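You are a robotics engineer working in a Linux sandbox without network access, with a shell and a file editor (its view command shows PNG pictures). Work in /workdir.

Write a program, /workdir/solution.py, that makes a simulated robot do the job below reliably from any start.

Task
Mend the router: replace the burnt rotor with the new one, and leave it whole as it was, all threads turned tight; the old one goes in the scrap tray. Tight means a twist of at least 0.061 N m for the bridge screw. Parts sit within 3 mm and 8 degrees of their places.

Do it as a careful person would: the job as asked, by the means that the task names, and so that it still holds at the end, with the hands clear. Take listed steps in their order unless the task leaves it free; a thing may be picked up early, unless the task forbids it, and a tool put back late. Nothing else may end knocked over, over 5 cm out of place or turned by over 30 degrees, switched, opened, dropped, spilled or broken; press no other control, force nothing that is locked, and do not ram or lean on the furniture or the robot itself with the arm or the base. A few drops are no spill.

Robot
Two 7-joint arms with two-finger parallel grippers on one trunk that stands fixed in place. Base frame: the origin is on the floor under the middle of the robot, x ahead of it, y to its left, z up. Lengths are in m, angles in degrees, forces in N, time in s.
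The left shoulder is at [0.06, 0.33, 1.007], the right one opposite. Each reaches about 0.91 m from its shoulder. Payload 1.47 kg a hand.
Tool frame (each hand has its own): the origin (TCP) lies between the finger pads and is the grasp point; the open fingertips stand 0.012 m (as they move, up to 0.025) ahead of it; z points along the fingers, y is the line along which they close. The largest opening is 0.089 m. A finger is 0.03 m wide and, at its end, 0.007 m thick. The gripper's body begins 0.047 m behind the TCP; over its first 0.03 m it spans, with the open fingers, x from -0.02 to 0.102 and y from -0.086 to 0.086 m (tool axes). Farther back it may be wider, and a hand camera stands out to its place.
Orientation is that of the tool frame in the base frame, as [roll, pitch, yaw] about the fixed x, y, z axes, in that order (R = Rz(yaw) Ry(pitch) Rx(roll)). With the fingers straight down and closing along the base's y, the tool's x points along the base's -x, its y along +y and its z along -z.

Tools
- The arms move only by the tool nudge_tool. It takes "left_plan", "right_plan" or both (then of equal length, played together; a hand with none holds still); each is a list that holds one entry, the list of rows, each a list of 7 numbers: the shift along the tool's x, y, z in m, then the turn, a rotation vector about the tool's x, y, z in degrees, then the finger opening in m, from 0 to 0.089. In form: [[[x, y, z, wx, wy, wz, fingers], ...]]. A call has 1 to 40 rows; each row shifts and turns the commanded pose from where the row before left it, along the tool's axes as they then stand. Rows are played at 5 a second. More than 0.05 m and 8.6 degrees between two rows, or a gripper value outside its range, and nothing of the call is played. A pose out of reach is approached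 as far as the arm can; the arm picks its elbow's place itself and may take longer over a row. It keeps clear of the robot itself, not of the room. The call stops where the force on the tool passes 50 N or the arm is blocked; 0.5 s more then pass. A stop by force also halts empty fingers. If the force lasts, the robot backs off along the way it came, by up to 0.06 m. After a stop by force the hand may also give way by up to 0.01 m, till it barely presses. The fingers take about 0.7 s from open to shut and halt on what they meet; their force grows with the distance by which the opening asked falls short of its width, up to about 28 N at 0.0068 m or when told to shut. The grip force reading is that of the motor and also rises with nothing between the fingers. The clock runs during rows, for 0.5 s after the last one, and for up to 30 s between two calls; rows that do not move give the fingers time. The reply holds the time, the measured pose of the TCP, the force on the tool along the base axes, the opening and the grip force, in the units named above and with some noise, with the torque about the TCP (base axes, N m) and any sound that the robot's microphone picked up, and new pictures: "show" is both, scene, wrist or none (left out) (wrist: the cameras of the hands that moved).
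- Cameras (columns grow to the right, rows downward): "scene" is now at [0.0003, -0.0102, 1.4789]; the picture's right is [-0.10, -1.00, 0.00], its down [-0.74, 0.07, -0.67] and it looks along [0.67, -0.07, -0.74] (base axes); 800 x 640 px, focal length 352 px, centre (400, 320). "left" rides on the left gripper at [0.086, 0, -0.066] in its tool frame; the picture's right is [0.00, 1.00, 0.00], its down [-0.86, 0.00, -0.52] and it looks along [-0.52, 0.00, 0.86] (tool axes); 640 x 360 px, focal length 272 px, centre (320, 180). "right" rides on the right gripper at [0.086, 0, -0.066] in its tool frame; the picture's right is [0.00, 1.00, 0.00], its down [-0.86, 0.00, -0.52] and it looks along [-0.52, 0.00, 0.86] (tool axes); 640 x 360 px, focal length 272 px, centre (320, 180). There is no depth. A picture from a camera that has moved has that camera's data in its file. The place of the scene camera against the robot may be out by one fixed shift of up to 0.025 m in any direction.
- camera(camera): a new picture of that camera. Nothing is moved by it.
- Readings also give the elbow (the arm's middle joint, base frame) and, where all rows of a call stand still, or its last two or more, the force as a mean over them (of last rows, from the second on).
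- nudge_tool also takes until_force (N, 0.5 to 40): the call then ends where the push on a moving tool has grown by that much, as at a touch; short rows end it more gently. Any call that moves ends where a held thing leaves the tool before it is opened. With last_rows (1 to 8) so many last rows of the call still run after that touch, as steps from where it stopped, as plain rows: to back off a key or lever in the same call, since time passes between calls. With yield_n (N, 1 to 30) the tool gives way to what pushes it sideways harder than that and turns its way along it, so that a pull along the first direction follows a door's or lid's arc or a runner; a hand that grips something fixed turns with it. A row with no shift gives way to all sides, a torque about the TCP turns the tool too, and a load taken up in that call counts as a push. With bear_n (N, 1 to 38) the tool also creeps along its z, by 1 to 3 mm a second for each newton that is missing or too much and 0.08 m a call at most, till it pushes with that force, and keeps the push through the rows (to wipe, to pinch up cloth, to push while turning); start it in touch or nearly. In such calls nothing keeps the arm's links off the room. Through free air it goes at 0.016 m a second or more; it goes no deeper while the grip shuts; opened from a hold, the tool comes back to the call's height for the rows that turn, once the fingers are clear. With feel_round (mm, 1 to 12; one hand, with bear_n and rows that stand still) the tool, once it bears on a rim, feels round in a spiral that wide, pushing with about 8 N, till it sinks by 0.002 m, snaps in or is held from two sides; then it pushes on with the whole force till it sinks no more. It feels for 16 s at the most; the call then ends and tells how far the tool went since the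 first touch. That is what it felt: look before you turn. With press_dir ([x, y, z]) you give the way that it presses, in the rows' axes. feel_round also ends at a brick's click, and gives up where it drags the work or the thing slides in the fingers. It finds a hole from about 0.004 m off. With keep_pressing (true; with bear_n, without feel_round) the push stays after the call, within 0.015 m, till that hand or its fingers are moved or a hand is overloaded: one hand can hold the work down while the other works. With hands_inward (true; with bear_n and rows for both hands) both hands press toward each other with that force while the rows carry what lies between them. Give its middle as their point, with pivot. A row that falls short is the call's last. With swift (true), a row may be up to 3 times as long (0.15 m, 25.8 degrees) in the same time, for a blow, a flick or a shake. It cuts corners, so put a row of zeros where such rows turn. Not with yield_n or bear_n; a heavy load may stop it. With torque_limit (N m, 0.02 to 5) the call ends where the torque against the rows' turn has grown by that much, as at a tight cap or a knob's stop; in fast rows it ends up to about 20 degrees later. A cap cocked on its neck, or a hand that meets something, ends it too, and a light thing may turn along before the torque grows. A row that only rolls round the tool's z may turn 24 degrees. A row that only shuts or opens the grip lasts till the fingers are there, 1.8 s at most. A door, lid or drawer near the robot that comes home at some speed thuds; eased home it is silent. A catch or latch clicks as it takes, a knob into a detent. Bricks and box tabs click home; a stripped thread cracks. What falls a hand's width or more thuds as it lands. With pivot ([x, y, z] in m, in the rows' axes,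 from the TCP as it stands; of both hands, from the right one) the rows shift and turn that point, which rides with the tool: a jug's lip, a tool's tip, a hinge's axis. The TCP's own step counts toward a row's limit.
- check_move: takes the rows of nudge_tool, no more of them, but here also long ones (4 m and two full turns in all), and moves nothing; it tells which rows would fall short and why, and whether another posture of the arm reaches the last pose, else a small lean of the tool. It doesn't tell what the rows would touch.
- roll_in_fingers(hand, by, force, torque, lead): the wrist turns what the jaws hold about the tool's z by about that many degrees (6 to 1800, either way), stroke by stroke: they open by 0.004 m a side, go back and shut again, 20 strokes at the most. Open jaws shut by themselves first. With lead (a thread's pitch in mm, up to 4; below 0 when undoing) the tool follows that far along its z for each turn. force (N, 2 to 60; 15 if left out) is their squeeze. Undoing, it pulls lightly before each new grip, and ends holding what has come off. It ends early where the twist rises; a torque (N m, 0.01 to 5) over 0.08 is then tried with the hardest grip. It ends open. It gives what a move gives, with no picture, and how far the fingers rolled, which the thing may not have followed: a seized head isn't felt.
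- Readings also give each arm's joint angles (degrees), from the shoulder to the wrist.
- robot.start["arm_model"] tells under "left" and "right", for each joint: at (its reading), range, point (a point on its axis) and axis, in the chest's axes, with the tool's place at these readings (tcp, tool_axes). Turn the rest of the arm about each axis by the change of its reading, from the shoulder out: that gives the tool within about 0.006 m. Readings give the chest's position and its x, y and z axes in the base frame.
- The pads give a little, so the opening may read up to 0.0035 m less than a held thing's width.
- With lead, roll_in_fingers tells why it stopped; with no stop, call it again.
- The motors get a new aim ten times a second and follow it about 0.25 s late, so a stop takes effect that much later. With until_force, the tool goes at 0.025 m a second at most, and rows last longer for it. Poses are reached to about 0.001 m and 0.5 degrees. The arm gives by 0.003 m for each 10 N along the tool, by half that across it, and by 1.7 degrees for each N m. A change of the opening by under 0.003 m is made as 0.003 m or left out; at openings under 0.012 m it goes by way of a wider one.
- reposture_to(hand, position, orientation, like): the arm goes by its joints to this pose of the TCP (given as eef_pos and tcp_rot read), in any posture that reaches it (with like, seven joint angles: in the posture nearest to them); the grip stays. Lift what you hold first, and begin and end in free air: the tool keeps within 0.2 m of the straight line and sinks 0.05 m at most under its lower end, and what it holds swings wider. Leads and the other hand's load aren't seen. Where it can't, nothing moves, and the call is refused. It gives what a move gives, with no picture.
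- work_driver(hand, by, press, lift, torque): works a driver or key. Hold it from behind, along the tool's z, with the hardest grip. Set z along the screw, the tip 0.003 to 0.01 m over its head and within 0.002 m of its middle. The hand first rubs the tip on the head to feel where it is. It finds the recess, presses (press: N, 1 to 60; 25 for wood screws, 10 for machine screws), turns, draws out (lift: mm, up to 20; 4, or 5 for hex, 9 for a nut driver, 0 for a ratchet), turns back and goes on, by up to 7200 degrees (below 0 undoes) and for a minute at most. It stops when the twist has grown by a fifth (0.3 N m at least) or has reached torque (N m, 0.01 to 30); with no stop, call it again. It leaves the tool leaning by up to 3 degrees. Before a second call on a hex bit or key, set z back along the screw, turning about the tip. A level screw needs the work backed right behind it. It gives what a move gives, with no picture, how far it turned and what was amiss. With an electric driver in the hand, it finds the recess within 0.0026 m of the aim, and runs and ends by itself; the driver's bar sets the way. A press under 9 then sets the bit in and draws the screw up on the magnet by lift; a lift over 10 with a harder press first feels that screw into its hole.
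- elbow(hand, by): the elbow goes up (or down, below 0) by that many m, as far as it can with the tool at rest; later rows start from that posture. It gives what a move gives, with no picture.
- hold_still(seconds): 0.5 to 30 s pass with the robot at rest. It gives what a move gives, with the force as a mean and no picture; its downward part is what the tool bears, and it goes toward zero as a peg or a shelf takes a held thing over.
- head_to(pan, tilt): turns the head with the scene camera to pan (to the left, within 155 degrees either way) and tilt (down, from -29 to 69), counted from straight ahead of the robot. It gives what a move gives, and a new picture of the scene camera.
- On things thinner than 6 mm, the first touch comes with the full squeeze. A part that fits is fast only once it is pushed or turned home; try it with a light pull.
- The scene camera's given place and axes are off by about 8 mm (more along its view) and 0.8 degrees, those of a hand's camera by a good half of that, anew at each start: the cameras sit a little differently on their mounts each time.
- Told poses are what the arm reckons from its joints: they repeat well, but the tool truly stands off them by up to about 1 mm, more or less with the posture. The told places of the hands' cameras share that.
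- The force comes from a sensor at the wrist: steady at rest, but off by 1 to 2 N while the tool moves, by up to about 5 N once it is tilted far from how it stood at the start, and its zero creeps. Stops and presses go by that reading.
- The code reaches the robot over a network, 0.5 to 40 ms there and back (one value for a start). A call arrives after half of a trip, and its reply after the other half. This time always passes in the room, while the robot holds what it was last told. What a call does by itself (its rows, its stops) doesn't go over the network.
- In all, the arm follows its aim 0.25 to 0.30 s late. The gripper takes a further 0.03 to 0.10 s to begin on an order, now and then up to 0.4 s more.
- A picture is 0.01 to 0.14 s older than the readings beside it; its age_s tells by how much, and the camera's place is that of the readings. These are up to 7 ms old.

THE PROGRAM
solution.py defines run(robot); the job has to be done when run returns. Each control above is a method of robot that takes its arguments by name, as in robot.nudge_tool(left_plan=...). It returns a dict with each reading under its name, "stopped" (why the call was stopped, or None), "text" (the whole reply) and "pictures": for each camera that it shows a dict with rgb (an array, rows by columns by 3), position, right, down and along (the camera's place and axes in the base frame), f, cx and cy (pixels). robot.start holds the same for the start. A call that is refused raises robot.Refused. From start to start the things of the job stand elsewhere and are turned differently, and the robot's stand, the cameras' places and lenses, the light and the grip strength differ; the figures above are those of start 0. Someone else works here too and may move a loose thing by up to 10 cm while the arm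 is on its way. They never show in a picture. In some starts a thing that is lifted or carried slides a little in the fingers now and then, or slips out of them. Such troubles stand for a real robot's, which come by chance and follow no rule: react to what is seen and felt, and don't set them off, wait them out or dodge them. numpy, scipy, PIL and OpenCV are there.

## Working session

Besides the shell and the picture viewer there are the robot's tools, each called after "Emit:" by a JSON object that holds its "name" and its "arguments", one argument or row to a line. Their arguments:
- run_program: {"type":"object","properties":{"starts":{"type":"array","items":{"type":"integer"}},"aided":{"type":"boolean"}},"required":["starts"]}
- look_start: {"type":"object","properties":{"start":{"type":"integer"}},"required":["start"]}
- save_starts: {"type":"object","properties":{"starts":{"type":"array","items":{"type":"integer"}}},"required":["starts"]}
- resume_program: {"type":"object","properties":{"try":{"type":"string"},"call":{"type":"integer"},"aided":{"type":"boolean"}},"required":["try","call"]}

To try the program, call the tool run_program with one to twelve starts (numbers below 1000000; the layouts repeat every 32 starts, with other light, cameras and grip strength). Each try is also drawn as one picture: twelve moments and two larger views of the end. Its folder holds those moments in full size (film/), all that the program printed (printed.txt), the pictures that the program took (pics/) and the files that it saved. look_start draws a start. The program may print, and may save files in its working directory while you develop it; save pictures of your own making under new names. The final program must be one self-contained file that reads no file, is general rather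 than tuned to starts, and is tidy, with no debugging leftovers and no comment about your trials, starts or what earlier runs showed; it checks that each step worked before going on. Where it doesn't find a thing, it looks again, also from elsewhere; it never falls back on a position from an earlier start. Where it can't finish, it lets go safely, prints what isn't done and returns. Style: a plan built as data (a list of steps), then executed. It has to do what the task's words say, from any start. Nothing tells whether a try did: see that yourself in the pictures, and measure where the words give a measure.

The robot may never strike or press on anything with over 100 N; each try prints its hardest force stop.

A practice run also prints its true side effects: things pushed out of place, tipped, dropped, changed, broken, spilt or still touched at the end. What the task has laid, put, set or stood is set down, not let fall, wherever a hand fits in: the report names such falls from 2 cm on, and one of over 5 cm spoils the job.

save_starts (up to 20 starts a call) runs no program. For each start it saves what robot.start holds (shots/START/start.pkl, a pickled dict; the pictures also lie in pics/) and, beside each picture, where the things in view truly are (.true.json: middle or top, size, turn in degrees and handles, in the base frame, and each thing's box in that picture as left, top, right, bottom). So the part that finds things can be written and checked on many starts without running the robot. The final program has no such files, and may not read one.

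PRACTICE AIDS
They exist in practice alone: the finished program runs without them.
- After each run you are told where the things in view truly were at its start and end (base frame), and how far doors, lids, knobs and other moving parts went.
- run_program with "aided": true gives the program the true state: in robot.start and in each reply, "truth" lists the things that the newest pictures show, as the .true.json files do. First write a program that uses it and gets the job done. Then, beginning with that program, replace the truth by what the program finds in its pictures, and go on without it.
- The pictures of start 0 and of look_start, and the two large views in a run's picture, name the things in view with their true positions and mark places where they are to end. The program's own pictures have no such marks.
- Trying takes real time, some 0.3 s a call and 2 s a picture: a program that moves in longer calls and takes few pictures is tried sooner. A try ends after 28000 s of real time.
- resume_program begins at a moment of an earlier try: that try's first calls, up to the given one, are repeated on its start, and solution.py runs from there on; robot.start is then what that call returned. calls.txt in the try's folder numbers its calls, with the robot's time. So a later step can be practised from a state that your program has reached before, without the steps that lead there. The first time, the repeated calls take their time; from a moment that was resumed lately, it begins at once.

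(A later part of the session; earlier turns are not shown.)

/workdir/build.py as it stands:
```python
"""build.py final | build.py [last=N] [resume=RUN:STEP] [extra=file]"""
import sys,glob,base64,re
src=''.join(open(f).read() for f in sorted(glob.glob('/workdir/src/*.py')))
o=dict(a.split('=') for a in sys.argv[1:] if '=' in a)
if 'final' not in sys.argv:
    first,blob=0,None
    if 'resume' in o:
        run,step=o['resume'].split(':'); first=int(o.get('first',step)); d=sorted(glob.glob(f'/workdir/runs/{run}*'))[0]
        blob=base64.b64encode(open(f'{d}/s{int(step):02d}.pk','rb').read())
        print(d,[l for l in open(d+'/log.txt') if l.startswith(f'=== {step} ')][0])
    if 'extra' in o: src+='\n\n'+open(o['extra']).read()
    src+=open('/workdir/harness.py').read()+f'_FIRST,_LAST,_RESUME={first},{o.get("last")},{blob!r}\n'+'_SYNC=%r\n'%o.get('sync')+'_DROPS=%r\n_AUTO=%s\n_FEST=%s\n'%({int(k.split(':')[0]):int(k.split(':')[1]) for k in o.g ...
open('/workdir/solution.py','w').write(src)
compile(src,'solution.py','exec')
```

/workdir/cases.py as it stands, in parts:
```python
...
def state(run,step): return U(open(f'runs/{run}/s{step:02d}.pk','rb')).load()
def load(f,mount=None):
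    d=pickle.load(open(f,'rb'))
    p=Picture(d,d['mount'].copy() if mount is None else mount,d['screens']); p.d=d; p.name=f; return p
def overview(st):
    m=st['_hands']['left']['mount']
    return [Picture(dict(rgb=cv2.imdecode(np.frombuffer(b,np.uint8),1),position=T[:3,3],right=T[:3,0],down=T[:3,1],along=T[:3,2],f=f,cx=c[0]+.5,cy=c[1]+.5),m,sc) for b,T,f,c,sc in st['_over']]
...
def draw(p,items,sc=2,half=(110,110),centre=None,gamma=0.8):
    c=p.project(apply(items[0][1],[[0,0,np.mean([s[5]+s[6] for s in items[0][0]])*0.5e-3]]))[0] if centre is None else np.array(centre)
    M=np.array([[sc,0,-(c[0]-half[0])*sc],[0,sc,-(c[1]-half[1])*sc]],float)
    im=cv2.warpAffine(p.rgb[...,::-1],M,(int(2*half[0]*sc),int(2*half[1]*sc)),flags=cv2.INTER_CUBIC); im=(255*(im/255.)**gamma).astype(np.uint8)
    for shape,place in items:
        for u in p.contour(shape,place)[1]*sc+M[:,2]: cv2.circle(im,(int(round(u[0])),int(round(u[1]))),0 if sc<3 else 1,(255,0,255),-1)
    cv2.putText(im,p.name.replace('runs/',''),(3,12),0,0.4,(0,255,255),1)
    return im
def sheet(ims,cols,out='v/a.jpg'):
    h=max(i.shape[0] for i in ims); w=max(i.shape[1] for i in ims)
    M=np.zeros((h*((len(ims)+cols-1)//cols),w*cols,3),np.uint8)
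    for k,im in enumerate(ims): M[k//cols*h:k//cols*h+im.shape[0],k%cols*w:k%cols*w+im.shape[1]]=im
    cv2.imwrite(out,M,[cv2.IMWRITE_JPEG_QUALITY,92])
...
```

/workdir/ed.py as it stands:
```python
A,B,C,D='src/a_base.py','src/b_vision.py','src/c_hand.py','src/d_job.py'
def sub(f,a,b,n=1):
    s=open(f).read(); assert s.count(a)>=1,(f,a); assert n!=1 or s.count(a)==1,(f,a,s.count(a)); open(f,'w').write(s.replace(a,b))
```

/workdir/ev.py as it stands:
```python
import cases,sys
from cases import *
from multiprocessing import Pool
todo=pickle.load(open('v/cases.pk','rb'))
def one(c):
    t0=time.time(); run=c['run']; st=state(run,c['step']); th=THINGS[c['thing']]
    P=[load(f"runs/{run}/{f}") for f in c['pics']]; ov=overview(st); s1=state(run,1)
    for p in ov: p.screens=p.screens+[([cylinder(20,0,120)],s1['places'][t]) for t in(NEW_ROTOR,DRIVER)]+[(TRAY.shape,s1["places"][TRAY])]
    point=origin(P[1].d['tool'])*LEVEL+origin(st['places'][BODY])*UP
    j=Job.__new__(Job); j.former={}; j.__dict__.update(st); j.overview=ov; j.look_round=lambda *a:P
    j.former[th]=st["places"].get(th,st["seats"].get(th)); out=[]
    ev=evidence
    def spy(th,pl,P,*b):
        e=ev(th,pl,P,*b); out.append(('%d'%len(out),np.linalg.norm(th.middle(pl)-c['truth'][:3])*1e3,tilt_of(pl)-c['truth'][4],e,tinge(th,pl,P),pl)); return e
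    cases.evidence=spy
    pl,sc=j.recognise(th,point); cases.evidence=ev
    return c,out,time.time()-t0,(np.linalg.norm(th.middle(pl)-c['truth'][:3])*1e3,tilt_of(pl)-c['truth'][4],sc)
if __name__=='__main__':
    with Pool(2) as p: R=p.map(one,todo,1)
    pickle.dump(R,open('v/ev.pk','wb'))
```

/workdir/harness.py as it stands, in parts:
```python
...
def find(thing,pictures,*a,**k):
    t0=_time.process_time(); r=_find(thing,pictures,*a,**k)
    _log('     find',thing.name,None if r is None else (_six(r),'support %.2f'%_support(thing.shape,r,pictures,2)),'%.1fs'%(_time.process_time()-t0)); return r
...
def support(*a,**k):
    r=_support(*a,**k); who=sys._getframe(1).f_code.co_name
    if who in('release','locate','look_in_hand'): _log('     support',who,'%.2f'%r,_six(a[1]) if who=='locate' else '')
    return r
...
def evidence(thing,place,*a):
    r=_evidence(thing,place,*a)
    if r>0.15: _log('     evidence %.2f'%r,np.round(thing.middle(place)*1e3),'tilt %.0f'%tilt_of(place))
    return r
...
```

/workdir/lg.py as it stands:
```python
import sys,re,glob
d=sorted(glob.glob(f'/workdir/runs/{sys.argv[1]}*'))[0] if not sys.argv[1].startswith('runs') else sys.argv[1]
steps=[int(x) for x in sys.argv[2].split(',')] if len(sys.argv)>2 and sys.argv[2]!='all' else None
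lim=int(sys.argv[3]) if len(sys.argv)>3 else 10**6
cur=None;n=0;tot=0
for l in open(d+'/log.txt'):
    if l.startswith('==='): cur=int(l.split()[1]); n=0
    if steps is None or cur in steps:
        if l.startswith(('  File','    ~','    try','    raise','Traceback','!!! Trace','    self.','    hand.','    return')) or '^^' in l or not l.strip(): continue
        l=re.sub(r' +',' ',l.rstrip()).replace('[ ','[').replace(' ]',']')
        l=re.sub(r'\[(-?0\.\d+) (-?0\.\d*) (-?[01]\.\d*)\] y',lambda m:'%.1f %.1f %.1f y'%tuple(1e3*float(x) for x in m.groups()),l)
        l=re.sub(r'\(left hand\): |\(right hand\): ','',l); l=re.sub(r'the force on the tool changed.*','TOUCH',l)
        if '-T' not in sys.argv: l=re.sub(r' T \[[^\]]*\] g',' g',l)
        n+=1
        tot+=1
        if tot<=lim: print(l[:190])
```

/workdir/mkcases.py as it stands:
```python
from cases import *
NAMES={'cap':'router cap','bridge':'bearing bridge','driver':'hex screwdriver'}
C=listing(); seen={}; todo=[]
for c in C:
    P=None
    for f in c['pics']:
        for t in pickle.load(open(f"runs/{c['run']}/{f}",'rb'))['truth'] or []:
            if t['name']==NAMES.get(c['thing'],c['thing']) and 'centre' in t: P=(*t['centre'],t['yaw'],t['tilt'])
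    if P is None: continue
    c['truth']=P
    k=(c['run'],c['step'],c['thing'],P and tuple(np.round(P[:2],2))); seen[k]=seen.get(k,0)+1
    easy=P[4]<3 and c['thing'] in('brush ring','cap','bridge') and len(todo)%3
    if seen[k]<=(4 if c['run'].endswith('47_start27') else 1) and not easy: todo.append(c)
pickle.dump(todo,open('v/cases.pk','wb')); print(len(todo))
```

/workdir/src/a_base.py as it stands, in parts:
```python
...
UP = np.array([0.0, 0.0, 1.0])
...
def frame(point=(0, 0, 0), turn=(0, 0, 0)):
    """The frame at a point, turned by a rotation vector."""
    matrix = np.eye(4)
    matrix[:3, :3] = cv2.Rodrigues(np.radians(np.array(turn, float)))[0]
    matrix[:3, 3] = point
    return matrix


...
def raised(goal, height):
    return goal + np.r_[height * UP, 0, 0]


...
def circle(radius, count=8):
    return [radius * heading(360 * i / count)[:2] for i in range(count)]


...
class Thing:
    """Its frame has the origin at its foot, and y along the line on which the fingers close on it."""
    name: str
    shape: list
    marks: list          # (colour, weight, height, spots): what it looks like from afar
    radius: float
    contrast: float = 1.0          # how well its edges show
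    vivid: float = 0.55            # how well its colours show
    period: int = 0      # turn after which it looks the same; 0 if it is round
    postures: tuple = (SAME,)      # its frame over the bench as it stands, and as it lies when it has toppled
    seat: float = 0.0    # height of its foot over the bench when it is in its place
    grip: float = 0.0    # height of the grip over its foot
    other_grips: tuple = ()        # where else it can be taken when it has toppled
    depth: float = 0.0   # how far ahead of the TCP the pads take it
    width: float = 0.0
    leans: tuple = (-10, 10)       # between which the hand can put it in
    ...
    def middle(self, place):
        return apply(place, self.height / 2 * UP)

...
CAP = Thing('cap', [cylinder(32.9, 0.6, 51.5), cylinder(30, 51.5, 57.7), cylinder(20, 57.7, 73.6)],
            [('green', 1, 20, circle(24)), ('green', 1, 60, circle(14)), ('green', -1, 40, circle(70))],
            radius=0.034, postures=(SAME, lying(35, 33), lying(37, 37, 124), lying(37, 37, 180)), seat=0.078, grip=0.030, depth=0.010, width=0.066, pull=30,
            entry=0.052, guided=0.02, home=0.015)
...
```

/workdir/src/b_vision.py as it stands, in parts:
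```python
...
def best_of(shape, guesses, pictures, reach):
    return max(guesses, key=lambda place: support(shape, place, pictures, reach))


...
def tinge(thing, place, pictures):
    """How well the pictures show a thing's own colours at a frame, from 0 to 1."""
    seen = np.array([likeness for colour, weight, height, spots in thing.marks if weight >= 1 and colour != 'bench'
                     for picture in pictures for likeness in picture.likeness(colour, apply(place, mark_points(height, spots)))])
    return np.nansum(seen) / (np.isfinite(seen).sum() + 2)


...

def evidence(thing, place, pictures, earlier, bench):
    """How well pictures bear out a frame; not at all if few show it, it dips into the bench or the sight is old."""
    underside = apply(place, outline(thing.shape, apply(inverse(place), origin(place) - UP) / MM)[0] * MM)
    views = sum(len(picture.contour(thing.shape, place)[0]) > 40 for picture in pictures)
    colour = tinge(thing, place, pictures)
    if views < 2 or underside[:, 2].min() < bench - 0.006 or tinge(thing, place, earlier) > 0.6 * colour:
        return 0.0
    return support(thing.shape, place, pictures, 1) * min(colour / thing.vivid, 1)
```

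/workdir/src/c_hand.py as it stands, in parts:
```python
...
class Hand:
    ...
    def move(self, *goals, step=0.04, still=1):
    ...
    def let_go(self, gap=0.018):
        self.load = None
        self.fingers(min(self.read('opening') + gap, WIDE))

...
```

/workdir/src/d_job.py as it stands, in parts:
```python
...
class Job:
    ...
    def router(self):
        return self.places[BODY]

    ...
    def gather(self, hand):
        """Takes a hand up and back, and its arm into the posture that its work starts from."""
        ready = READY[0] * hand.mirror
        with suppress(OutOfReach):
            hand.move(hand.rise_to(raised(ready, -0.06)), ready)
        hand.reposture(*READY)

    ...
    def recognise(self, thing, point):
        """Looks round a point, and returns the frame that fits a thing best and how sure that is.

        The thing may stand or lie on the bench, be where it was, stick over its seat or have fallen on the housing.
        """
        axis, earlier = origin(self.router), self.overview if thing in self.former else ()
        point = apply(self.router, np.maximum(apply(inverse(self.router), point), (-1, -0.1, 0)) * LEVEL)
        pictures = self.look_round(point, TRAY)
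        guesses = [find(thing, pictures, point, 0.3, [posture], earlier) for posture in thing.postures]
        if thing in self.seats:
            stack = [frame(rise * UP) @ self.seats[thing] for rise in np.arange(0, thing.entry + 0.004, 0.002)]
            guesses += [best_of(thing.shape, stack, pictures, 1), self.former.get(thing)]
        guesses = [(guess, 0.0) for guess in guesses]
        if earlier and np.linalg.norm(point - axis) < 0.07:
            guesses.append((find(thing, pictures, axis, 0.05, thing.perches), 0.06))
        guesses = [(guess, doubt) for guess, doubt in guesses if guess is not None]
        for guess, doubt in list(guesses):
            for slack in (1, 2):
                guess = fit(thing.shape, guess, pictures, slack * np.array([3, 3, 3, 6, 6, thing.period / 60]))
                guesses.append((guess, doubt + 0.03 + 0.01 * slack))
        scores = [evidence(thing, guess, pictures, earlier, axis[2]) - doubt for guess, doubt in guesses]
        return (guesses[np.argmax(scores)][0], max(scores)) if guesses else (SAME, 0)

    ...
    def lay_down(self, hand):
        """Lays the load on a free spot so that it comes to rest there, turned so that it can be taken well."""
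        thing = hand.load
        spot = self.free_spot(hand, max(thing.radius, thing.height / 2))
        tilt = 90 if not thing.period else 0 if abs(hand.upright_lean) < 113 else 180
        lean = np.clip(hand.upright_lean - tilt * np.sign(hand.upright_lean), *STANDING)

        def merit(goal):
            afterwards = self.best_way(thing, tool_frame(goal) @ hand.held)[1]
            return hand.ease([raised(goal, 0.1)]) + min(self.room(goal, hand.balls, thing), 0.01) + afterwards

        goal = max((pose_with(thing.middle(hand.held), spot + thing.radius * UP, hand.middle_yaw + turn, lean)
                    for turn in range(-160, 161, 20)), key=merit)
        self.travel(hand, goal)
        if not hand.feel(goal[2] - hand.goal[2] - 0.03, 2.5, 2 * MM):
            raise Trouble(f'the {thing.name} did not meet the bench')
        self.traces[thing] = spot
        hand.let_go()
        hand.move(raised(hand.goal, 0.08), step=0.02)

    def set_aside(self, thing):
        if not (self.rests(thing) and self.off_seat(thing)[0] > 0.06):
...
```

```bash
cd /workdir && python lg.py 050_start29 10 400 | grep -vE "evidence|picture|look_round|find |support" | cut -c1-170 | head -70
```

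```text
=== 10 put the brush ring on (call 173, t 0)
 T scrap tray [(0.461, -0.244, 0.754, -95.0, 0)]
 T hex screwdriver [(0.632, -0.216, 0.808, -81.0, 0)]
 LOCATED brush ring d 1 tilt 180 true (0.49, -0.058, 0.751, 6.0, 180)
 182 748.5 travel.move l n38 492.8 -56.8 949.7 y19 l-3 e [1.4 0.4 -0.3] F [0.3 0.2 -0.4] g 0.076 J[30 24 13 89 -2 69 -118]
 183 750.2 pick_up.move l n6 493.1 -56.4 803.6 y19 l-3 e [1.7 0.8 -0.3] F [0.1 0.2 -0.2] g 0.076
 184 753.4 grasp.feel l n13 493.6 -56.8 767.7 y19 l-3 e [2.2 0.4 0.] F [0.1 0.2 -0.2] g 0.076
 185 754.9 grasp.fingers l n4 493.7 -56.7 767.8 y19 l-3 e [2.3 0.5 0.1] F [0.3 0.2 -0.3] g 0.0576
 GRASP brush ring [2.86 0.00 6.11 | -4.71 -0.00 179.94] mount [-0.16 0.25 1.02 | 0.00 0.00 0.00]
 187 758.3 lift.feel l n14 493.4 -56.7 807.6 y19 l-3 e [2. 0.5 -0.1] F [0.3 0.3 -0.9] g 0.0576
 T brush ring [(0.49, -0.058, 0.791, 6.0, 180)]
 188 766.2 travel.move l n22 416.3 230.1 803.3 y0 l-3 e [0.7 0.2 0.1] F [0.6 0.3 -0.7] g 0.0576 J[9 0 7 147 0 35 -164]
 T brush ring [(0.413, 0.23, 0.787, -13.0, 179)]
 189 770.8 lay_down.feel l n24 417.1 229.8 767.8 y0 l-3 e [1.5 -0.1 10.9] F [0.4 0. -0.3] g 0.0576 20 TOUCH
 T brush ring [(0.414, 0.23, 0.751, -13.0, 180)]
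 190 772.4 let_go.fingers l n4 417.1 229.8 767.8 y0 l-3 e [1.5 -0.1 0.] F [0.3 0.1 -0.3] g 0.0756
 191 773.9 lay_down.move l n5 416.3 229.9 848.3 y0 l-3 e [0.7 0. 0.5] F [0.1 0.2 -0.4] g 0.0756
 T bridge screw [(0.433, 0.149, 0.75, 152.0, 0)]
 T bridge screw [(0.433, 0.149, 0.75, 152.0, 0), (0.44, 0.104, 0.75, 144.0, 0)]
 LOCATED brush ring d 0 tilt 180 true (0.414, 0.23, 0.751, -13.0, 180)
 200 819.0 travel.move l n27 409.4 242.9 949.7 y109 l-70 e [-0. -0.1 -0.3] F [-0.2 0.7 -1.2] g 0.0796 J[51 -48 -70 160 42 39 -118]
 201 820.7 pick_up.move l n6 410.0 243.3 800.4 y109 l-70 e [0.6 0.3 -0.3] F [-0.3 0.6 -1.2] g 0.0796
 202 823.9 grasp.feel l n13 410.8 243.4 764.7 y109 l-70 e [1.4 0.4 0.2] F [-0.2 0.7 -1.2] g 0.0796
 203 825.4 grasp.fingers l n4 410.8 243.5 764.8 y109 l-70 e [1.4 0.5 0.3] F [-0.3 0.8 -1.2] g 0.058
 T brush ring [(0.416, 0.23, 0.751, -12.0, 179)]
 GRASP brush ring [1.93 0.00 13.83 | -71.58 -41.33 102.42] mount [0.22 0.87 -0.25 | 0.00 0.00 0.00]
 205 828.8 lift.feel l n14 409.9 242.7 804.8 y109 l-70 e [0.5 -0.3 0.3] F [-0.2 1. -1.6] g 0.058
 T brush ring [(0.415, 0.229, 0.791, -12.0, 179)]
 206 835.9 travel.move l n29 421.9 245.9 816.4 y240 l40 e [0.5 0.6 -0.] F [0.5 0.7 -1.2] g 0.058 J[125 -84 -94 103 135 -75 -80]
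 T brush ring [(0.414, 0.231, 0.807, 163.0, 70)]
 207 840.6 lay_down.feel l n35 421.9 245.0 780.1 y240 l40 e [0.5 -0.3 32.2] F [0.5 0.5 -0.4] g 0.058 21 TOUCH
 T brush ring [(0.414, 0.23, 0.771, 163.0, 70)]
 208 842.2 let_go.fingers l n4 421.8 245.0 780.1 y240 l40 e [0.4 -0.3 0.] F [0.5 0.7 -0.8] g 0.0756
 T brush ring [(0.425, 0.252, 0.751, -168.0, 0)]
 209 843.7 lay_down.move l n5 421.5 245.6 860.0 y240 l40 e [0.1 0.3 -0.1] F [0.5 0.5 -0.8] g 0.0756
 T bridge screw [(0.433, 0.149, 0.75, 152.0, 0)]
 T bridge screw [(0.433, 0.149, 0.75, 152.0, 0), (0.44, 0.104, 0.75, 144.0, 0)]
 T bridge screw [(0.433, 0.149, 0.75, 152.0, 0)]
 LOCATED brush ring d 1 tilt 0 true (0.425, 0.252, 0.751, -168.0, 0)
 220 880.7 travel.move l n36 414.5 269.2 951.9 y13 l0 e [-9.6 17. 1.9] F [0.5 0.3 -0.6] g 0.0756 J[135 -59 -80 113 122 -94 -176]
 221 881.5 travel.move l n15 414.1 268.5 952.1 y13 l0 e [-10. 16.3 2.1] F [0.5 0.5 -0.7] g 0.0756 J[135 -59 -80 113 122 -94 -176]
!!! OutOfReach('the left hand fell short of its goal')
 222 882.6 back_off.feel l n10 412.6 268.0 957.6 y114 l7 e [-1.5 -0.5 -34.5] F [0.3 0.3 -0.5] g 0.0756
 223 883.4 gather.move l n20 410.7 267.3 966.0 y0 l0 e [30.7 117.3 -114.] F [0.3 0.4 -0.5] g 0.0756 J[135 -58 -78 112 124 -95 -175]
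 224 884.1 gather.move l n20 408.8 265.2 965.8 y0 l0 e [28.8 115.2 -114.2] F [0.4 0.4 -0.6] g 0.0756 J[134 -58 -78 113 124 -95 -175]
 225 888.4 reposture l [0.38 0.1501 1.0798] J [51 -23 -17 120 -7 82 -144] E [0.03 0.39 1.3]
=== 10 put the brush ring on (call 225, t 888)
 226 895.1 travel.move l n30 424.3 252.7 950.8 y193 l0 e [0.2 0.5 0.8] F [0.4 0.4 -0.6] g 0.0756 J[13 -18 0 138 -1 60 25]
 T bridge screw [(0.433, 0.149, 0.75, 152.0, 0), (0.44, 0.104, 0.75, 144.0, 0)]
 228 897.0 pick_up.move l n6 423.5 252.8 809.9 y193 l0 e [-0.6 0.6 0.3] F [0.5 0.3 -0.6] g 0.0756
 230 898.2 pick_up.move l n3 424.9 252.5 807.0 y193 l0 e [0.8 0.3 0.5] F [0.5 0.4 -0.5] g 0.0756
 231 901.3 grasp.feel l n13 424.4 252.9 770.2 y193 l0 e [0.3 0.7 -0.1] F [0.6 0.4 -0.6] g 0.0756
 232 903.1 grasp.fingers l n4 424.2 252.9 770.3 y193 l0 e [0.1 0.7 -0.] F [0.6 0.3 -0.5] g 0.056
 T brush ring [(0.424, 0.253, 0.751, -168.0, 0)]
 T bridge screw [(0.433, 0.149, 0.75, 152.0, 0)]
 GRASP brush ring [-0.27 0.00 30.44 | 180.00 0.00 0.00] mount [0.41 0.90 -0.28 | 0.00 0.00 0.00]
 234 906.5 lift.feel l n14 424.5 252.7 810.6 y193 l0 e [0.4 0.5 0.2] F [0.6 0.5 -1.1] g 0.056
 T brush ring [(0.425, 0.253, 0.791, -168.0, 0)]
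 235 913.1 travel.move l n29 547.7 -6.1 924.3 y279 l-0 e [-0.7 -0.3 -1.1] F [0.4 0.5 -0.9] g 0.056 J[34 26 1 90 -1 65 134]
 T brush ring [(0.548, -0.006, 0.905, -81.0, 1)]
 HELD brush ring change [-0.00 -0.00 0.28 | 0.00 -1.12 -0.00]
 237 914.6 insert.move l n4 548.1 -6.2 896.6 y279 l-0 e [-0.3 -0.4 -0.7] F [0.6 0.5 -0.7] g 0.056
 T brush ring [(0.548, -0.006, 0.877, -81.0, 1)]
 238 923.1 insert.feel l n40 548.3 -6.0 857.2 y279 l-0 e [-0.1 -0.2 7.9] F [0.9 0.4 -0.8] g 0.056
 T brush ring [(0.548, -0.006, 0.838, -81.0, 1)]
 239 924.7 insert.feel l n8 548.5 -6.1 855.0 y279 l-0 e [0.1 -0.3 5.7] F [0.6 0.3 -0.2] g 0.056 5 TOUCH
 T brush ring [(0.548, -0.006, 0.835, -81.0, 1)]
 240 926.2 let_go.fingers l n4 548.5 -6.1 855.0 y279 l-0 e [0.1 -0.3 0.] F [0.5 0.5 -0.5] g 0.074
 T brush ring [(0.548, -0.006, 0.835, -81.0, 0)]
 241 927.8 release.move l n5 548.2 -5.8 904.7 y279 l-0 e [-0.2 0. -0.3] F [0.6 0.4 -0.6] g 0.074
```

```bash
cd /workdir && cat > e1.py <<'E'
from ed import *
sub(D,'''        self.traces[thing] = spot
        hand.let_go()
        hand.move(raised(hand.goal, 0.08), step=0.02)
''','''        self.traces[thing] = spot
        hand.let_go()
        hand.move(raised(hand.goal, 0.08), step=0.02)
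        self.gather(hand)
''')
E
python e1.py; python lg.py 048_start31 1 900 | grep -E "LOCATED|evidence|T router cap|picture|!!!" | cut -c1-110 | head -60
```

```text
 picture p01_007.pkl
 T router cap [(0.649, 0.094, 0.916, -81.0, 0)]
 T router cap [(0.648, 0.094, 0.947, -81.0, 0)]
 T router cap [(0.658, 0.096, 0.87, -77.0, 16)]
!!! Trouble('the cap has slipped from the fingers')
 picture p01_008.pkl
 picture p01_009.pkl
 picture p01_010.pkl
 picture p01_011.pkl
 evidence 0.23 [648. 94. 857.] tilt 0
 evidence 0.23 [648. 94. 857.] tilt 0
 evidence 0.23 [649. 95. 858.] tilt 3
 evidence 0.22 [649. 96. 858.] tilt 4
 evidence 0.23 [649. 95. 858.] tilt 3
 evidence 0.22 [649. 96. 858.] tilt 4
 picture p01_012.pkl
 picture p01_013.pkl
 picture p01_014.pkl
 picture p01_015.pkl
 evidence 0.16 [648. 94. 859.] tilt 0
 evidence 0.15 [648. 94. 857.] tilt 0
 evidence 0.26 [917. -115. 776.] tilt 125
 evidence 0.29 [918. -116. 774.] tilt 126
 picture p01_016.pkl
 picture p01_017.pkl
 picture p01_018.pkl
 picture p01_019.pkl
 evidence 0.20 [876. -99. 780.] tilt 124
 evidence 0.16 [887. -110. 780.] tilt 180
 evidence 0.20 [648. 94. 857.] tilt 0
 evidence 0.20 [648. 94. 857.] tilt 0
 evidence 0.17 [885. -109. 781.] tilt 177
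 evidence 0.17 [651. 99. 857.] tilt 2
 evidence 0.17 [651. 99. 857.] tilt 2
 picture p01_020.pkl
 picture p01_021.pkl
 picture p01_022.pkl
 picture p01_023.pkl
 evidence 0.18 [654. 93. 868.] tilt 4
 evidence 0.20 [653. 93. 869.] tilt 6
 picture p01_024.pkl
 picture p01_025.pkl
 picture p01_026.pkl
 picture p01_027.pkl
 evidence 0.15 [776. 180. 780.] tilt 124
 evidence 0.19 [648. 94. 857.] tilt 0
 evidence 0.19 [648. 94. 857.] tilt 0
 evidence 0.17 [652. 96. 855.] tilt 12
 evidence 0.17 [652. 96. 855.] tilt 12
 picture p01_028.pkl
 picture p01_029.pkl
 picture p01_030.pkl
 picture p01_031.pkl
 evidence 0.25 [911. -116. 780.] tilt 180
 evidence 0.17 [655. 95. 868.] tilt 6
 evidence 0.17 [655. 95. 868.] tilt 6
 picture p01_032.pkl
 picture p01_033.pkl
 picture p01_034.pkl
 picture p01_035.pkl
```

```bash
cd /workdir && cat > e1.py <<'E'
from ed import *
sub(D,'''        guesses = [find(thing, pictures, point, 0.3, [posture], earlier) for posture in thing.postures]
        if thing in self.seats:
            stack = [frame(rise * UP) @ self.seats[thing] for rise in np.arange(0, thing.entry + 0.004, 0.002)]
            guesses += [best_of(thing.shape, stack, pictures, 1), self.former.get(thing)]
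        guesses = [(guess, 0.0) for guess in guesses]
        if earlier and np.linalg.norm(point - axis) < 0.07:
            guesses.append((find(thing, pictures, axis, 0.05, thing.perches), 0.06))
''','''        guesses = [(find(thing, pictures, point, 0.3, [posture], earlier), 0) for posture in thing.postures]
        if thing in self.seats:
            stack = [frame(rise * UP) @ self.seats[thing] for rise in np.arange(0, thing.entry + 0.004, 0.002)]
            cocked = [place @ frame(turn=(*tilt, 0)) for place in stack[1::2] for tilt in circle(11) + circle(22, 12)]
            guesses += [(self.former.get(thing), 0), (best_of(thing.shape, stack, pictures, 1), 0),
                        (best_of(thing.shape, cocked, pictures, 2), 0.03)]
        if earlier and np.linalg.norm(point - axis) < 0.07:
            guesses.append((find(thing, pictures, axis, 0.05, thing.perches), 0.06))
''')
E
python e1.py; python mkcases.py; cat > t4.py <<'E'
import ev
from ev import *
sel=[c for c in todo if any(c['run'].startswith(a) for a in sys.argv[1:])]
with Pool(2) as p: R=p.map(one,sel,1)
for c,out,t,res in R:
    bad=[o for o in out if o[1]>=9 or abs(o[2])>=12]; b=max(bad,key=lambda o:o[3]) if bad else None
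    print(c['run'],c['step'],c['thing'],c['truth'],'d%.0f t%.0f s%.2f'%res,'| %s d%.0f t%.0f e%.2f c%.2f'%b[:5] if b else '','%.0fs'%t)
E
OMP_NUM_THREADS=1 python t4.py 048_start31 048_start29 046_start16 048_start33
```

```text
82
046_start16 1 cap (0.679, 0.146, 0.777, -55.0, 124) d5 t0 s0.28 | 10 d15 t-33 e0.29 c0.83 32s
048_start29 1 cap (0.546, 0.296, 0.773, -18.0, 90) d1 t0 s0.58 | 14 d7 t85 e0.42 c0.88 34s
048_start29 10 brush ring (0.49, -0.058, 0.751, 6.0, 180) d1 t0 s0.76 | 6 d13 t-180 e0.58 c0.57 66s
048_start29 10 brush ring (0.494, -0.066, 0.751, 6.0, 180) d0 t0 s0.75 | 7 d13 t-180 e0.63 c0.59 43s
048_start29 10 brush ring (0.409, -0.038, 0.751, 10.0, 180) d1 t0 s0.73 | 6 d13 t-179 e0.50 c0.56 40s
048_start29 10 brush ring (0.409, -0.048, 0.751, 10.0, 180) d1 t0 s0.75 | 13 d13 t-180 e0.64 c0.59 34s
048_start29 10 brush ring (0.421, -0.053, 0.751, 12.0, 180) d1 t0 s0.75 | 6 d13 t-180 e0.65 c0.59 36s
048_start29 10 brush ring (0.432, -0.061, 0.751, 11.0, 180) d1 t0 s0.75 | 7 d13 t-180 e0.63 c0.59 35s
048_start29 10 brush ring (0.433, -0.07, 0.751, 11.0, 180) d1 t0 s0.75 | 7 d13 t-180 e0.64 c0.59 37s
048_start29 10 brush ring (0.434, -0.079, 0.751, 4.0, 180) d1 t0 s0.76 | 6 d13 t-180 e0.63 c0.59 36s
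048_start29 10 brush ring (0.455, -0.089, 0.751, 19.0, 180) d0 t0 s0.74 | 10 d2 t-18 e0.62 c0.58 36s
048_start31 1 cap (0.658, 0.096, 0.87, -77.0, 16) d319 t108 s0.31 | 9 d319 t104 e0.33 c0.37 55s
048_start33 6 bridge (0.505, 0.107, 0.752, -111.0, 89) d3 t-8 s0.45 | 1 d2 t-13 e0.45 c0.65 19s
048_start33 9 new rotor (0.521, -0.021, 0.757, 79.0, 90) d1 t0 s0.40 | 4 d116 t-68 e0.11 c0.22 41s
```

```bash
cd /workdir && cat > t5.py <<'E'
import ev
from ev import *
c=[c for c in todo if c['run']=='048_start31'][0]
c,out,t,res=one(c); th=CAP
for o in out: print('%-3s d%4.0f t%4.0f e%.2f c%.2f'%o[:5],np.round(th.middle(o[5]),3))
P=[load(f"runs/{c['run']}/{f}") for f in c['pics']]; st=state(c['run'],1); ov=overview(st)
best=min(out,key=lambda o:o[1]+abs(o[2]))[5]; bad=max(out,key=lambda o:o[3])[5]
print(support(th.shape,best,P,1),tinge(th,best,P),tinge(th,best,ov),tinge(th,bad,ov))
sheet([draw(p,[(th.shape,pl)],2,(85,70)) for pl in(best,bad) for p in P],4)
E
OMP_NUM_THREADS=1 python t5.py
```

```text
0   d 351 t  74 e0.28 c0.45 [ 0.917 -0.121  0.776]
1   d 319 t 108 e0.31 c0.35 [ 0.888 -0.106  0.78 ]
2   d 345 t 164 e0.19 c0.33 [ 0.914 -0.116  0.78 ]
3   d  16 t -16 e0.23 c0.75 [0.648 0.094 0.857]
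4   d  16 t -16 e0.23 c0.75 [0.648 0.094 0.857]
5   d   3 t  -5 e0.00 c0.80 [0.655 0.095 0.871]
6   d   2 t   6 e0.00 c0.80 [0.657 0.095 0.871]
7   d 340 t  72 e0.00 c0.47 [ 0.911 -0.113  0.785]
8   d 306 t  69 e0.00 c0.57 [ 0.879 -0.101  0.791]
9   d 319 t 104 e0.33 c0.37 [ 0.889 -0.105  0.782]
10  d 317 t 109 e0.33 c0.36 [ 0.887 -0.105  0.781]
11  d 337 t 158 e0.23 c0.35 [ 0.908 -0.113  0.783]
12  d 331 t 158 e0.00 c0.35 [ 0.904 -0.11   0.785]
13  d  15 t -13 e0.23 c0.79 [0.649 0.095 0.858]
14  d  15 t -12 e0.22 c0.80 [0.649 0.096 0.858]
15  d  15 t -13 e0.23 c0.79 [0.649 0.095 0.858]
16  d  15 t -12 e0.22 c0.80 [0.649 0.096 0.858]
17  d   1 t   0 e0.00 c0.81 [0.657 0.096 0.871]
18  d   1 t   0 e0.00 c0.81 [0.657 0.096 0.871]
19  d   1 t   0 e0.00 c0.80 [0.657 0.096 0.87 ]
20  d   1 t   0 e0.00 c0.80 [0.657 0.096 0.87 ]
0.5323682966109515 0.8025233097789967 0.5699948723291918 0.21896236165386962
```

View /workdir/v/a.jpg

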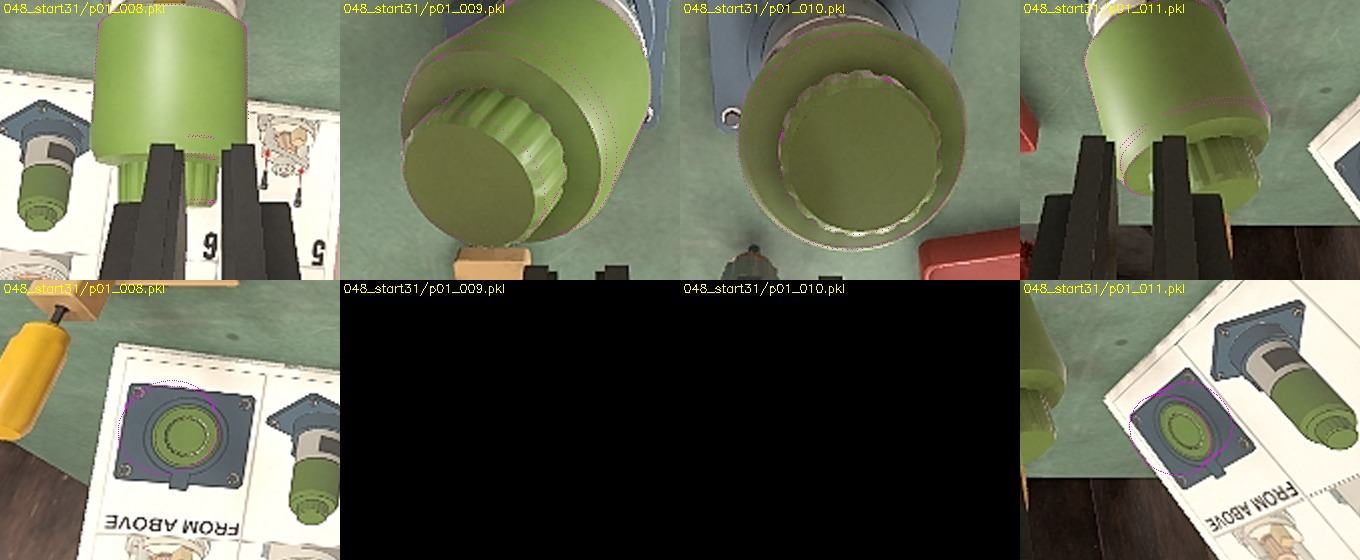

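```bash
cd /workdir && cat > e1.py <<'E'
from ed import *
sub(A,"vivid: float = 0.55 ","vivid: float = 0.7  ")
sub(B,'''def evidence(thing, place, pictures, earlier, bench):
    """How well pictures bear out a frame; not at all if few show it, it dips into the bench or the sight is old."""''','''def evidence(thing, place, pictures, earlier, router):
    """How well pictures bear out a frame; not at all if few show it, it dips into the bench or the sight is old."""''')
sub(B,'''    if views < 2 or underside[:, 2].min() < bench - 0.006 or tinge(thing, place, earlier) > 0.6 * colour:
''','''    old = np.linalg.norm((thing.middle(place) - router)[:2]) > 0.06 and tinge(thing, place, earlier) > 0.6 * colour
    if views < 2 or underside[:, 2].min() < router[2] - 0.006 or old:
''')
sub(D,"evidence(thing, guess, pictures, earlier, axis[2])","evidence(thing, guess, pictures, earlier, axis)")
E
python e1.py; OMP_NUM_THREADS=1 python t4.py 048_start31 046_start16 046_start21;  python build.py 'fest=(3,3,2,[1,6,7,8,9,10,11,14,17])'
```

```text
046_start16 1 cap (0.679, 0.146, 0.777, -55.0, 124) d5 t0 s0.28 | 10 d15 t-33 e0.29 c0.83 31s
046_start21 8 burnt rotor (0.548, 0.044, 0.81, -87.0, 1) d1 t0 s0.46 | 4 d53 t21 e0.18 c0.65 41s
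046_start21 14 driver (0.577, -0.131, 0.752, 42.0, 91) d1 t-1 s0.44 | 6 d90 t-89 e0.00 c0.00 13s
048_start31 1 cap (0.658, 0.096, 0.87, -77.0, 16) d1 t0 s0.47 | 1 d340 t108 e0.23 c0.37 47s
```

Emit:
{"name": "run_program", "arguments": {
  "starts": [39,40,41,43,44,46,49,53],
  "aided": true
}}

```text
start 39: the program ran to its end; ended at 1416 s after 469 calls; force stops 0; side effects: none; picture: runs/051_start39/film.png
truly, at the start (base frame, m): new rotor middle [0.55, 0.06, 0.8], turned -14.0 degrees; router cap middle [0.549, 0.144, 0.856], turned -81.0 degrees; scrap tray inside top [0.532, -0.13, 0.744], turned -73.0 degrees; hex screwdriver middle [0.632, -0.065, 0.808], turned -81.0 degrees; scrap tray middle [0.532, -0.13, 0.754], turned -73.0 degrees
truly, at the end (base frame, m): new rotor middle [0.549, 0.144, 0.81], turned 165.0 degrees; brush ring middle [0.549, 0.144, 0.835], turned -81.0 degrees; bearing bridge middle [0.549, 0.144, 0.858], turned -81.0 degrees; bridge screw middle [0.5, 0.22, 0.743], turned 128.0 degrees; router cap middle [0.437, 0.273, 0.778], turned -79.0 degrees; burnt rotor middle [0.534, -0.134, 0.761], turned 17.0 degrees; scrap tray inside top [0.532, -0.13, 0.744], turned -73.0 degrees
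drop bridge 6 5/17 h137
  LOCATED BADLY d3 tilt 76 (0.479, 0.256, 0.751, 74.0, 180)
drop burnt rotor 8 11/21 h84
drop burnt rotor 8 4/15 h49
drop bridge 11 10/21 h114
  LOCATED BADLY d7 tilt 11 (0.507, 0.431, 0.751, -141.0, 180)
drop bridge 11 31/31 h154
! 12 t1073 the fingers did not get the screw
! 12 t1098 the fingers did not get the screw
! 12 t1124 stopped in row 1 (left hand): the held thing left the tool; the comman
! 12 t1149 the fingers did not get the screw
! 12 t1174 the fingers did not get the screw
! 12 t1200 the fingers did not get the screw
! 12 t1225 the fingers did not get the screw
! 12 t1250 the fingers did not get the screw
! 12 t1276 the fingers did not get the screw
! 12 t1301 the fingers did not get the screw
! 12 t1326 the fingers did not get the screw
! 12 t1352 the fingers did not get the screw
! 12 t1377 the fingers did not get the screw
! 12 t1403 the fingers did not get the screw
Could not run the first screw in: the fingers did not get the screw.
Not done: run the first screw in; run the second screw in; tighten the first screw; tighten the second screw; put the driver back; put the cap on; press the cap home; take the hands away
end: t 1416.0 calls 469 pictures 78

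start 40: the program ran to its end; ended at 2243 s after 835 calls; force stops 0; side effects: none; picture: runs/051_start40/film.png
truly, at the start (base frame, m): new rotor middle [0.658, 0.302, 0.8], turned 69.0 degrees; router cap middle [0.549, 0.094, 0.856], turned -81.0 degrees; scrap tray inside top [0.499, -0.195, 0.744], turned -76.0 degrees; hex screwdriver middle [0.632, -0.116, 0.808], turned -81.0 degrees; scrap tray middle [0.499, -0.195, 0.754], turned -76.0 degrees
truly, at the end (base frame, m): router cap middle [0.549, 0.094, 0.856], turned -91.0 degrees; burnt rotor middle [0.496, -0.189, 0.761], turned -166.0 degrees; scrap tray inside top [0.499, -0.195, 0.744], turned -76.0 degrees
drop cap 1 3/10 h155
drop cap 1 8/10 h97
drop new rotor 9 35/36 h137
drop new rotor 9 22/35 h104
! 9 t1008 the new rotor does not go in
! 9 t1104 the left hand fell short of its goal
! 9 t1126 the left hand fell short of its goal
drop driver 14 5/20 h68
drop driver 14 9/12 h49
! 17 t2091 stopped in row 18 (left hand): the held thing left the tool; the comma
The router is mended.
end: t 2243.1 calls 834 pictures 176

start 41: the program ran to its end; ended at 1663 s after 491 calls; force stops 0; side effects: none; picture: runs/051_start41/film.png
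truly, at the start (base frame, m): new rotor middle [0.574, 0.037, 0.8], turned -125.0 degrees; router cap middle [0.649, 0.044, 0.856], turned -81.0 degrees; scrap tray inside top [0.592, -0.279, 0.744], turned -53.0 degrees
truly, at the end (base frame, m): router cap middle [0.649, 0.044, 0.856], turned -121.0 degrees; burnt rotor middle [0.587, -0.278, 0.761], turned -143.0 degrees; scrap tray inside top [0.592, -0.279, 0.744], turned -53.0 degrees
drop cap 1 10/10 h56
! 9 t561 the new rotor has gone
drop new rotor 9 12/13 h53
drop new rotor 9 4/24 h57
drop brush ring 10 13/15 h151
drop brush ring 10 3/17 h66
The router is mended.
end: t 1663.4 calls 491 pictures 90

start 43: the program ran to its end; ended at 6232 s after 1293 calls; force stops 0; side effects: rt burnt was dropped, not set down; picture: runs/051_start43/film.png
truly, at the start (base frame, m): new rotor middle [0.555, -0.053, 0.8], turned 173.0 degrees; router cap middle [0.649, -0.006, 0.856], turned -81.0 degrees; scrap tray inside top [0.622, -0.332, 0.744], turned -90.0 degrees
truly, at the end (base frame, m): new rotor middle [0.494, 0.022, 0.758], turned -139.0 degrees; brush ring middle [0.512, 0.23, 0.751], turned -81.0 degrees; bearing bridge middle [0.536, 0.129, 0.751], turned -80.0 degrees; router cap middle [0.403, 0.352, 0.773], turned -148.0 degrees; burnt rotor middle [0.532, -0.176, 0.758], turned 157.0 degrees; scrap tray inside top [0.622, -0.332, 0.744], turned -90.0 degrees
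drop cap 1 8/10 h97
drop burnt rotor 8 14/21 h55
! 8 t984 the burnt rotor is not to be seen
! 8 t1411 the burnt rotor is not to be seen
! 8 t1875 the burnt rotor is not to be seen
! 8 t2332 the burnt rotor is not to be seen
! 8 t2757 the burnt rotor is not to be seen
! 8 t3178 the burnt rotor is not to be seen
! 8 t3627 the burnt rotor is not to be seen
! 8 t4056 the burnt rotor is not to be seen
! 8 t4488 the burnt rotor is not to be seen
! 8 t4948 the burnt rotor is not to be seen
! 8 t5383 the burnt rotor is not to be seen
! 8 t5825 the burnt rotor is not to be seen
drop burnt rotor 8 3/11 h164
Could not lay the burnt rotor in the scrap tray: the burnt rotor has slipped from the fingers.
Not done: lay the burnt rotor in the scrap tray; put the new rotor in; put the brush ring on; put the bridge on; run the first screw in; run the second screw in; tighten the first screw; tighten the second screw; put the driver back; put the cap on; press the cap home; take the hands away
NEW ROTOR NOT IN [(0.494, 0.022, 0.758, -139.0, 90)] [(0.512, 0.23, 0.751, -81.0, 0)]
end: t 6232.0 calls 1293 pictures 541

start 44: the program ran to its end; ended at 2063 s after 630 calls; force stops 1, the hardest at 50 N; side effects: none; picture: runs/051_start44/film.png
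truly, at the start (base frame, m): new rotor middle [0.766, 0.285, 0.8], turned -62.0 degrees; router cap middle [0.649, 0.094, 0.856], turned -81.0 degrees; scrap tray inside top [0.592, -0.215, 0.744], turned -54.0 degrees
truly, at the end (base frame, m): router cap middle [0.649, 0.094, 0.856], turned -81.0 degrees; burnt rotor middle [0.594, -0.142, 0.762], turned -149.0 degrees; scrap tray inside top [0.585, -0.169, 0.744], turned -59.0 degrees
drop bridge 6 15/17 h55
drop brush ring 7 7/9 h111
! 10 t599 stopped in row 2 (left hand): the held thing left the tool; the comman
! 10 t667 stopped in row 1 (left hand): the force on the tool passed its limit a
drop driver 14 9/20 h59
! 14 t1233 the fingers met something on their way round the driver
! 14 t1305 the fingers met something on their way round the driver
! 14 t1377 the fingers met something on their way round the driver
! 14 t1448 the fingers met something on their way round the driver
! 14 t1522 the fingers met something on their way round the driver
! 14 t1601 the fingers met something on their way round the driver
! 14 t1674 the fingers met something on their way round the driver
drop driver 14 5/11 h67
The router is mended.
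end: t 2063.1 calls 630 pictures 102

start 46: the program ran to its end; ended at 2970 s after 602 calls; force stops 0; side effects: rt dome on the floor; picture: runs/051_start46/film.png
truly, at the start (base frame, m): new rotor middle [0.622, 0.23, 0.8], turned 4.0 degrees; router cap middle [0.599, 0.144, 0.856], turned -81.0 degrees; scrap tray inside top [0.515, -0.031, 0.744], turned -48.0 degrees; scrap tray middle [0.515, -0.031, 0.754], turned -48.0 degrees; hex screwdriver middle [0.682, -0.066, 0.808], turned -81.0 degrees
truly, at the end (base frame, m): new rotor middle [0.622, 0.23, 0.8], turned 4.0 degrees; brush ring middle [0.599, 0.144, 0.835], turned -81.0 degrees; bearing bridge middle [0.599, 0.144, 0.858], turned -81.0 degrees; bridge screw middle [0.595, 0.167, 0.854], turned -81.0 degrees; bridge screw middle [0.602, 0.121, 0.854], turned -81.0 degrees; router cap middle [-0.374, 0.93, 0.037], turned 14.0 degrees; burnt rotor middle [0.599, 0.144, 0.81], turned -81.0 degrees; scrap tray inside top [0.515, -0.031, 0.744], turned -48.0 degrees
drop cap 1 2/10 h155
drop cap 1 6/10 h137
! 1 t330 the cap is not to be seen
! 1 t560 the cap is not to be seen
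! 1 t796 the cap is not to be seen
! 1 t1031 the cap is not to be seen
! 1 t1258 the cap is not to be seen
! 1 t1493 the cap is not to be seen
! 1 t1738 the cap is not to be seen
! 1 t1991 the cap is not to be seen
! 1 t2238 the cap is not to be seen
! 1 t2467 the cap is not to be seen
! 1 t2694 the cap is not to be seen
! 1 t2931 the cap is not to be seen
Could not set the cap aside: the cap is not to be seen.
Not done: set the cap aside; find the first screw; undo the first screw; find the second screw; undo the second screw; set the bridge aside; set the brush ring aside; lay the burnt rotor in the scrap tray; put the new rotor in; put the brush ring on; put the bridge on; run the first screw in; run the second screw in; tighten the first screw; tighten the second screw; put the driver back; put the cap on; press the cap home; take the hands away
NEW ROTOR NOT IN [(0.622, 0.23, 0.8, 4.0, 0)] [(0.599, 0.144, 0.835, -81.0, 0)]
end: t 2970.3 calls 602 pictures 252

start 49: the program ran to its end; ended at 1457 s after 518 calls; force stops 0; side effects: none; picture: runs/051_start49/film.png
truly, at the start (base frame, m): new rotor middle [0.679, -0.031, 0.8], turned 107.0 degrees; router cap middle [0.649, 0.044, 0.856], turned -81.0 degrees; scrap tray inside top [0.586, -0.282, 0.744], turned -101.0 degrees; scrap tray middle [0.586, -0.282, 0.754], turned -101.0 degrees; hex screwdriver middle [0.732, -0.165, 0.808], turned -81.0 degrees
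truly, at the end (base frame, m): new rotor middle [0.648, 0.044, 0.81], turned -68.0 degrees; brush ring middle [0.648, 0.044, 0.835], turned -81.0 degrees; bearing bridge middle [0.648, 0.043, 0.858], turned -81.0 degrees; bridge screw middle [0.652, 0.021, 0.859], turned 131.0 degrees; router cap middle [0.541, 0.181, 0.778], turned -81.0 degrees; burnt rotor middle [0.584, -0.274, 0.761], turned 175.0 degrees; scrap tray inside top [0.586, -0.282, 0.744], turned -101.0 degrees
drop bridge 6 5/17 h137
drop new rotor 9 4/8 h136
drop new rotor 9 3/16 h131
! 9 t688 the new rotor did not stay where it was put
! 12 t1089 the fingers did not get the screw
! 12 t1116 the fingers did not get the screw
! 12 t1143 the fingers did not get the screw
! 12 t1170 the fingers did not get the screw
! 12 t1197 the fingers did not get the screw
! 12 t1224 the fingers did not get the screw
! 12 t1251 the fingers did not get the screw
! 12 t1278 the fingers did not get the screw
! 12 t1306 the fingers did not get the screw
! 12 t1333 the fingers did not get the screw
! 12 t1360 the fingers did not get the screw
! 12 t1388 the fingers did not get the screw
! 12 t1415 the fingers did not get the screw
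! 12 t1442 the fingers did not get the screw
Could not run the first screw in: the fingers did not get the screw.
Not done: run the first screw in; run the second screw in; tighten the first screw; tighten the second screw; put the driver back; put the cap on; press the cap home; take the hands away
end: t 1456.8 calls 518 pictures 88

start 53: the program ran to its end; ended at 3498 s after 798 calls; force stops 0; side effects: rt armature on the floor; picture: runs/051_start53/film.png
truly, at the start (base frame, m): new rotor middle [0.509, -0.047, 0.8], turned 51.0 degrees; router cap middle [0.549, 0.044, 0.856], turned -81.0 degrees; scrap tray inside top [0.478, -0.267, 0.744], turned -95.0 degrees; hex screwdriver middle [0.632, -0.165, 0.808], turned -81.0 degrees; scrap tray middle [0.478, -0.267, 0.754], turned -95.0 degrees
truly, at the end (base frame, m): brush ring middle [0.409, 0.299, 0.751], turned -81.0 degrees; bearing bridge middle [0.55, 0.178, 0.751], turned -57.0 degrees; router cap middle [0.452, 0.155, 0.778], turned -80.0 degrees; burnt rotor middle [0.481, -0.261, 0.761], turned -5.0 degrees; scrap tray inside top [0.478, -0.267, 0.744], turned -95.0 degrees; scrap tray middle [0.478, -0.267, 0.754], turned -95.0 degrees
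drop cap 1 10/10 h57
drop bridge 6 10/16 h101
drop new rotor 9 9/29 h99
drop new rotor 9 28/37 h129
! 9 t837 the new rotor is not to be seen
! 9 t1055 the new rotor is not to be seen
! 9 t1270 the new rotor is not to be seen
! 9 t1486 the new rotor is not to be seen
! 9 t1748 the new rotor is not to be seen
! 9 t1986 the new rotor is not to be seen
! 9 t2263 the new rotor is not to be seen
! 9 t2520 the new rotor is not to be seen
! 9 t2732 the new rotor is not to be seen
! 9 t2953 the new rotor is not to be seen
! 9 t3205 the new rotor is not to be seen
! 9 t3461 the new rotor is not to be seen
Could not put the new rotor in: the new rotor is not to be seen.
Not done: put the new rotor in; put the brush ring on; put the bridge on; run the first screw in; run the second screw in; tighten the first screw; tighten the second screw; put the driver back; put the cap on; press the cap home; take the hands away
NEW ROTOR NOT IN [(0.291, -0.143, 0.018, 139.0, 90)] [(0.409, 0.299, 0.751, -81.0, 0)]
end: t 3497.9 calls 798 pictures 293
```

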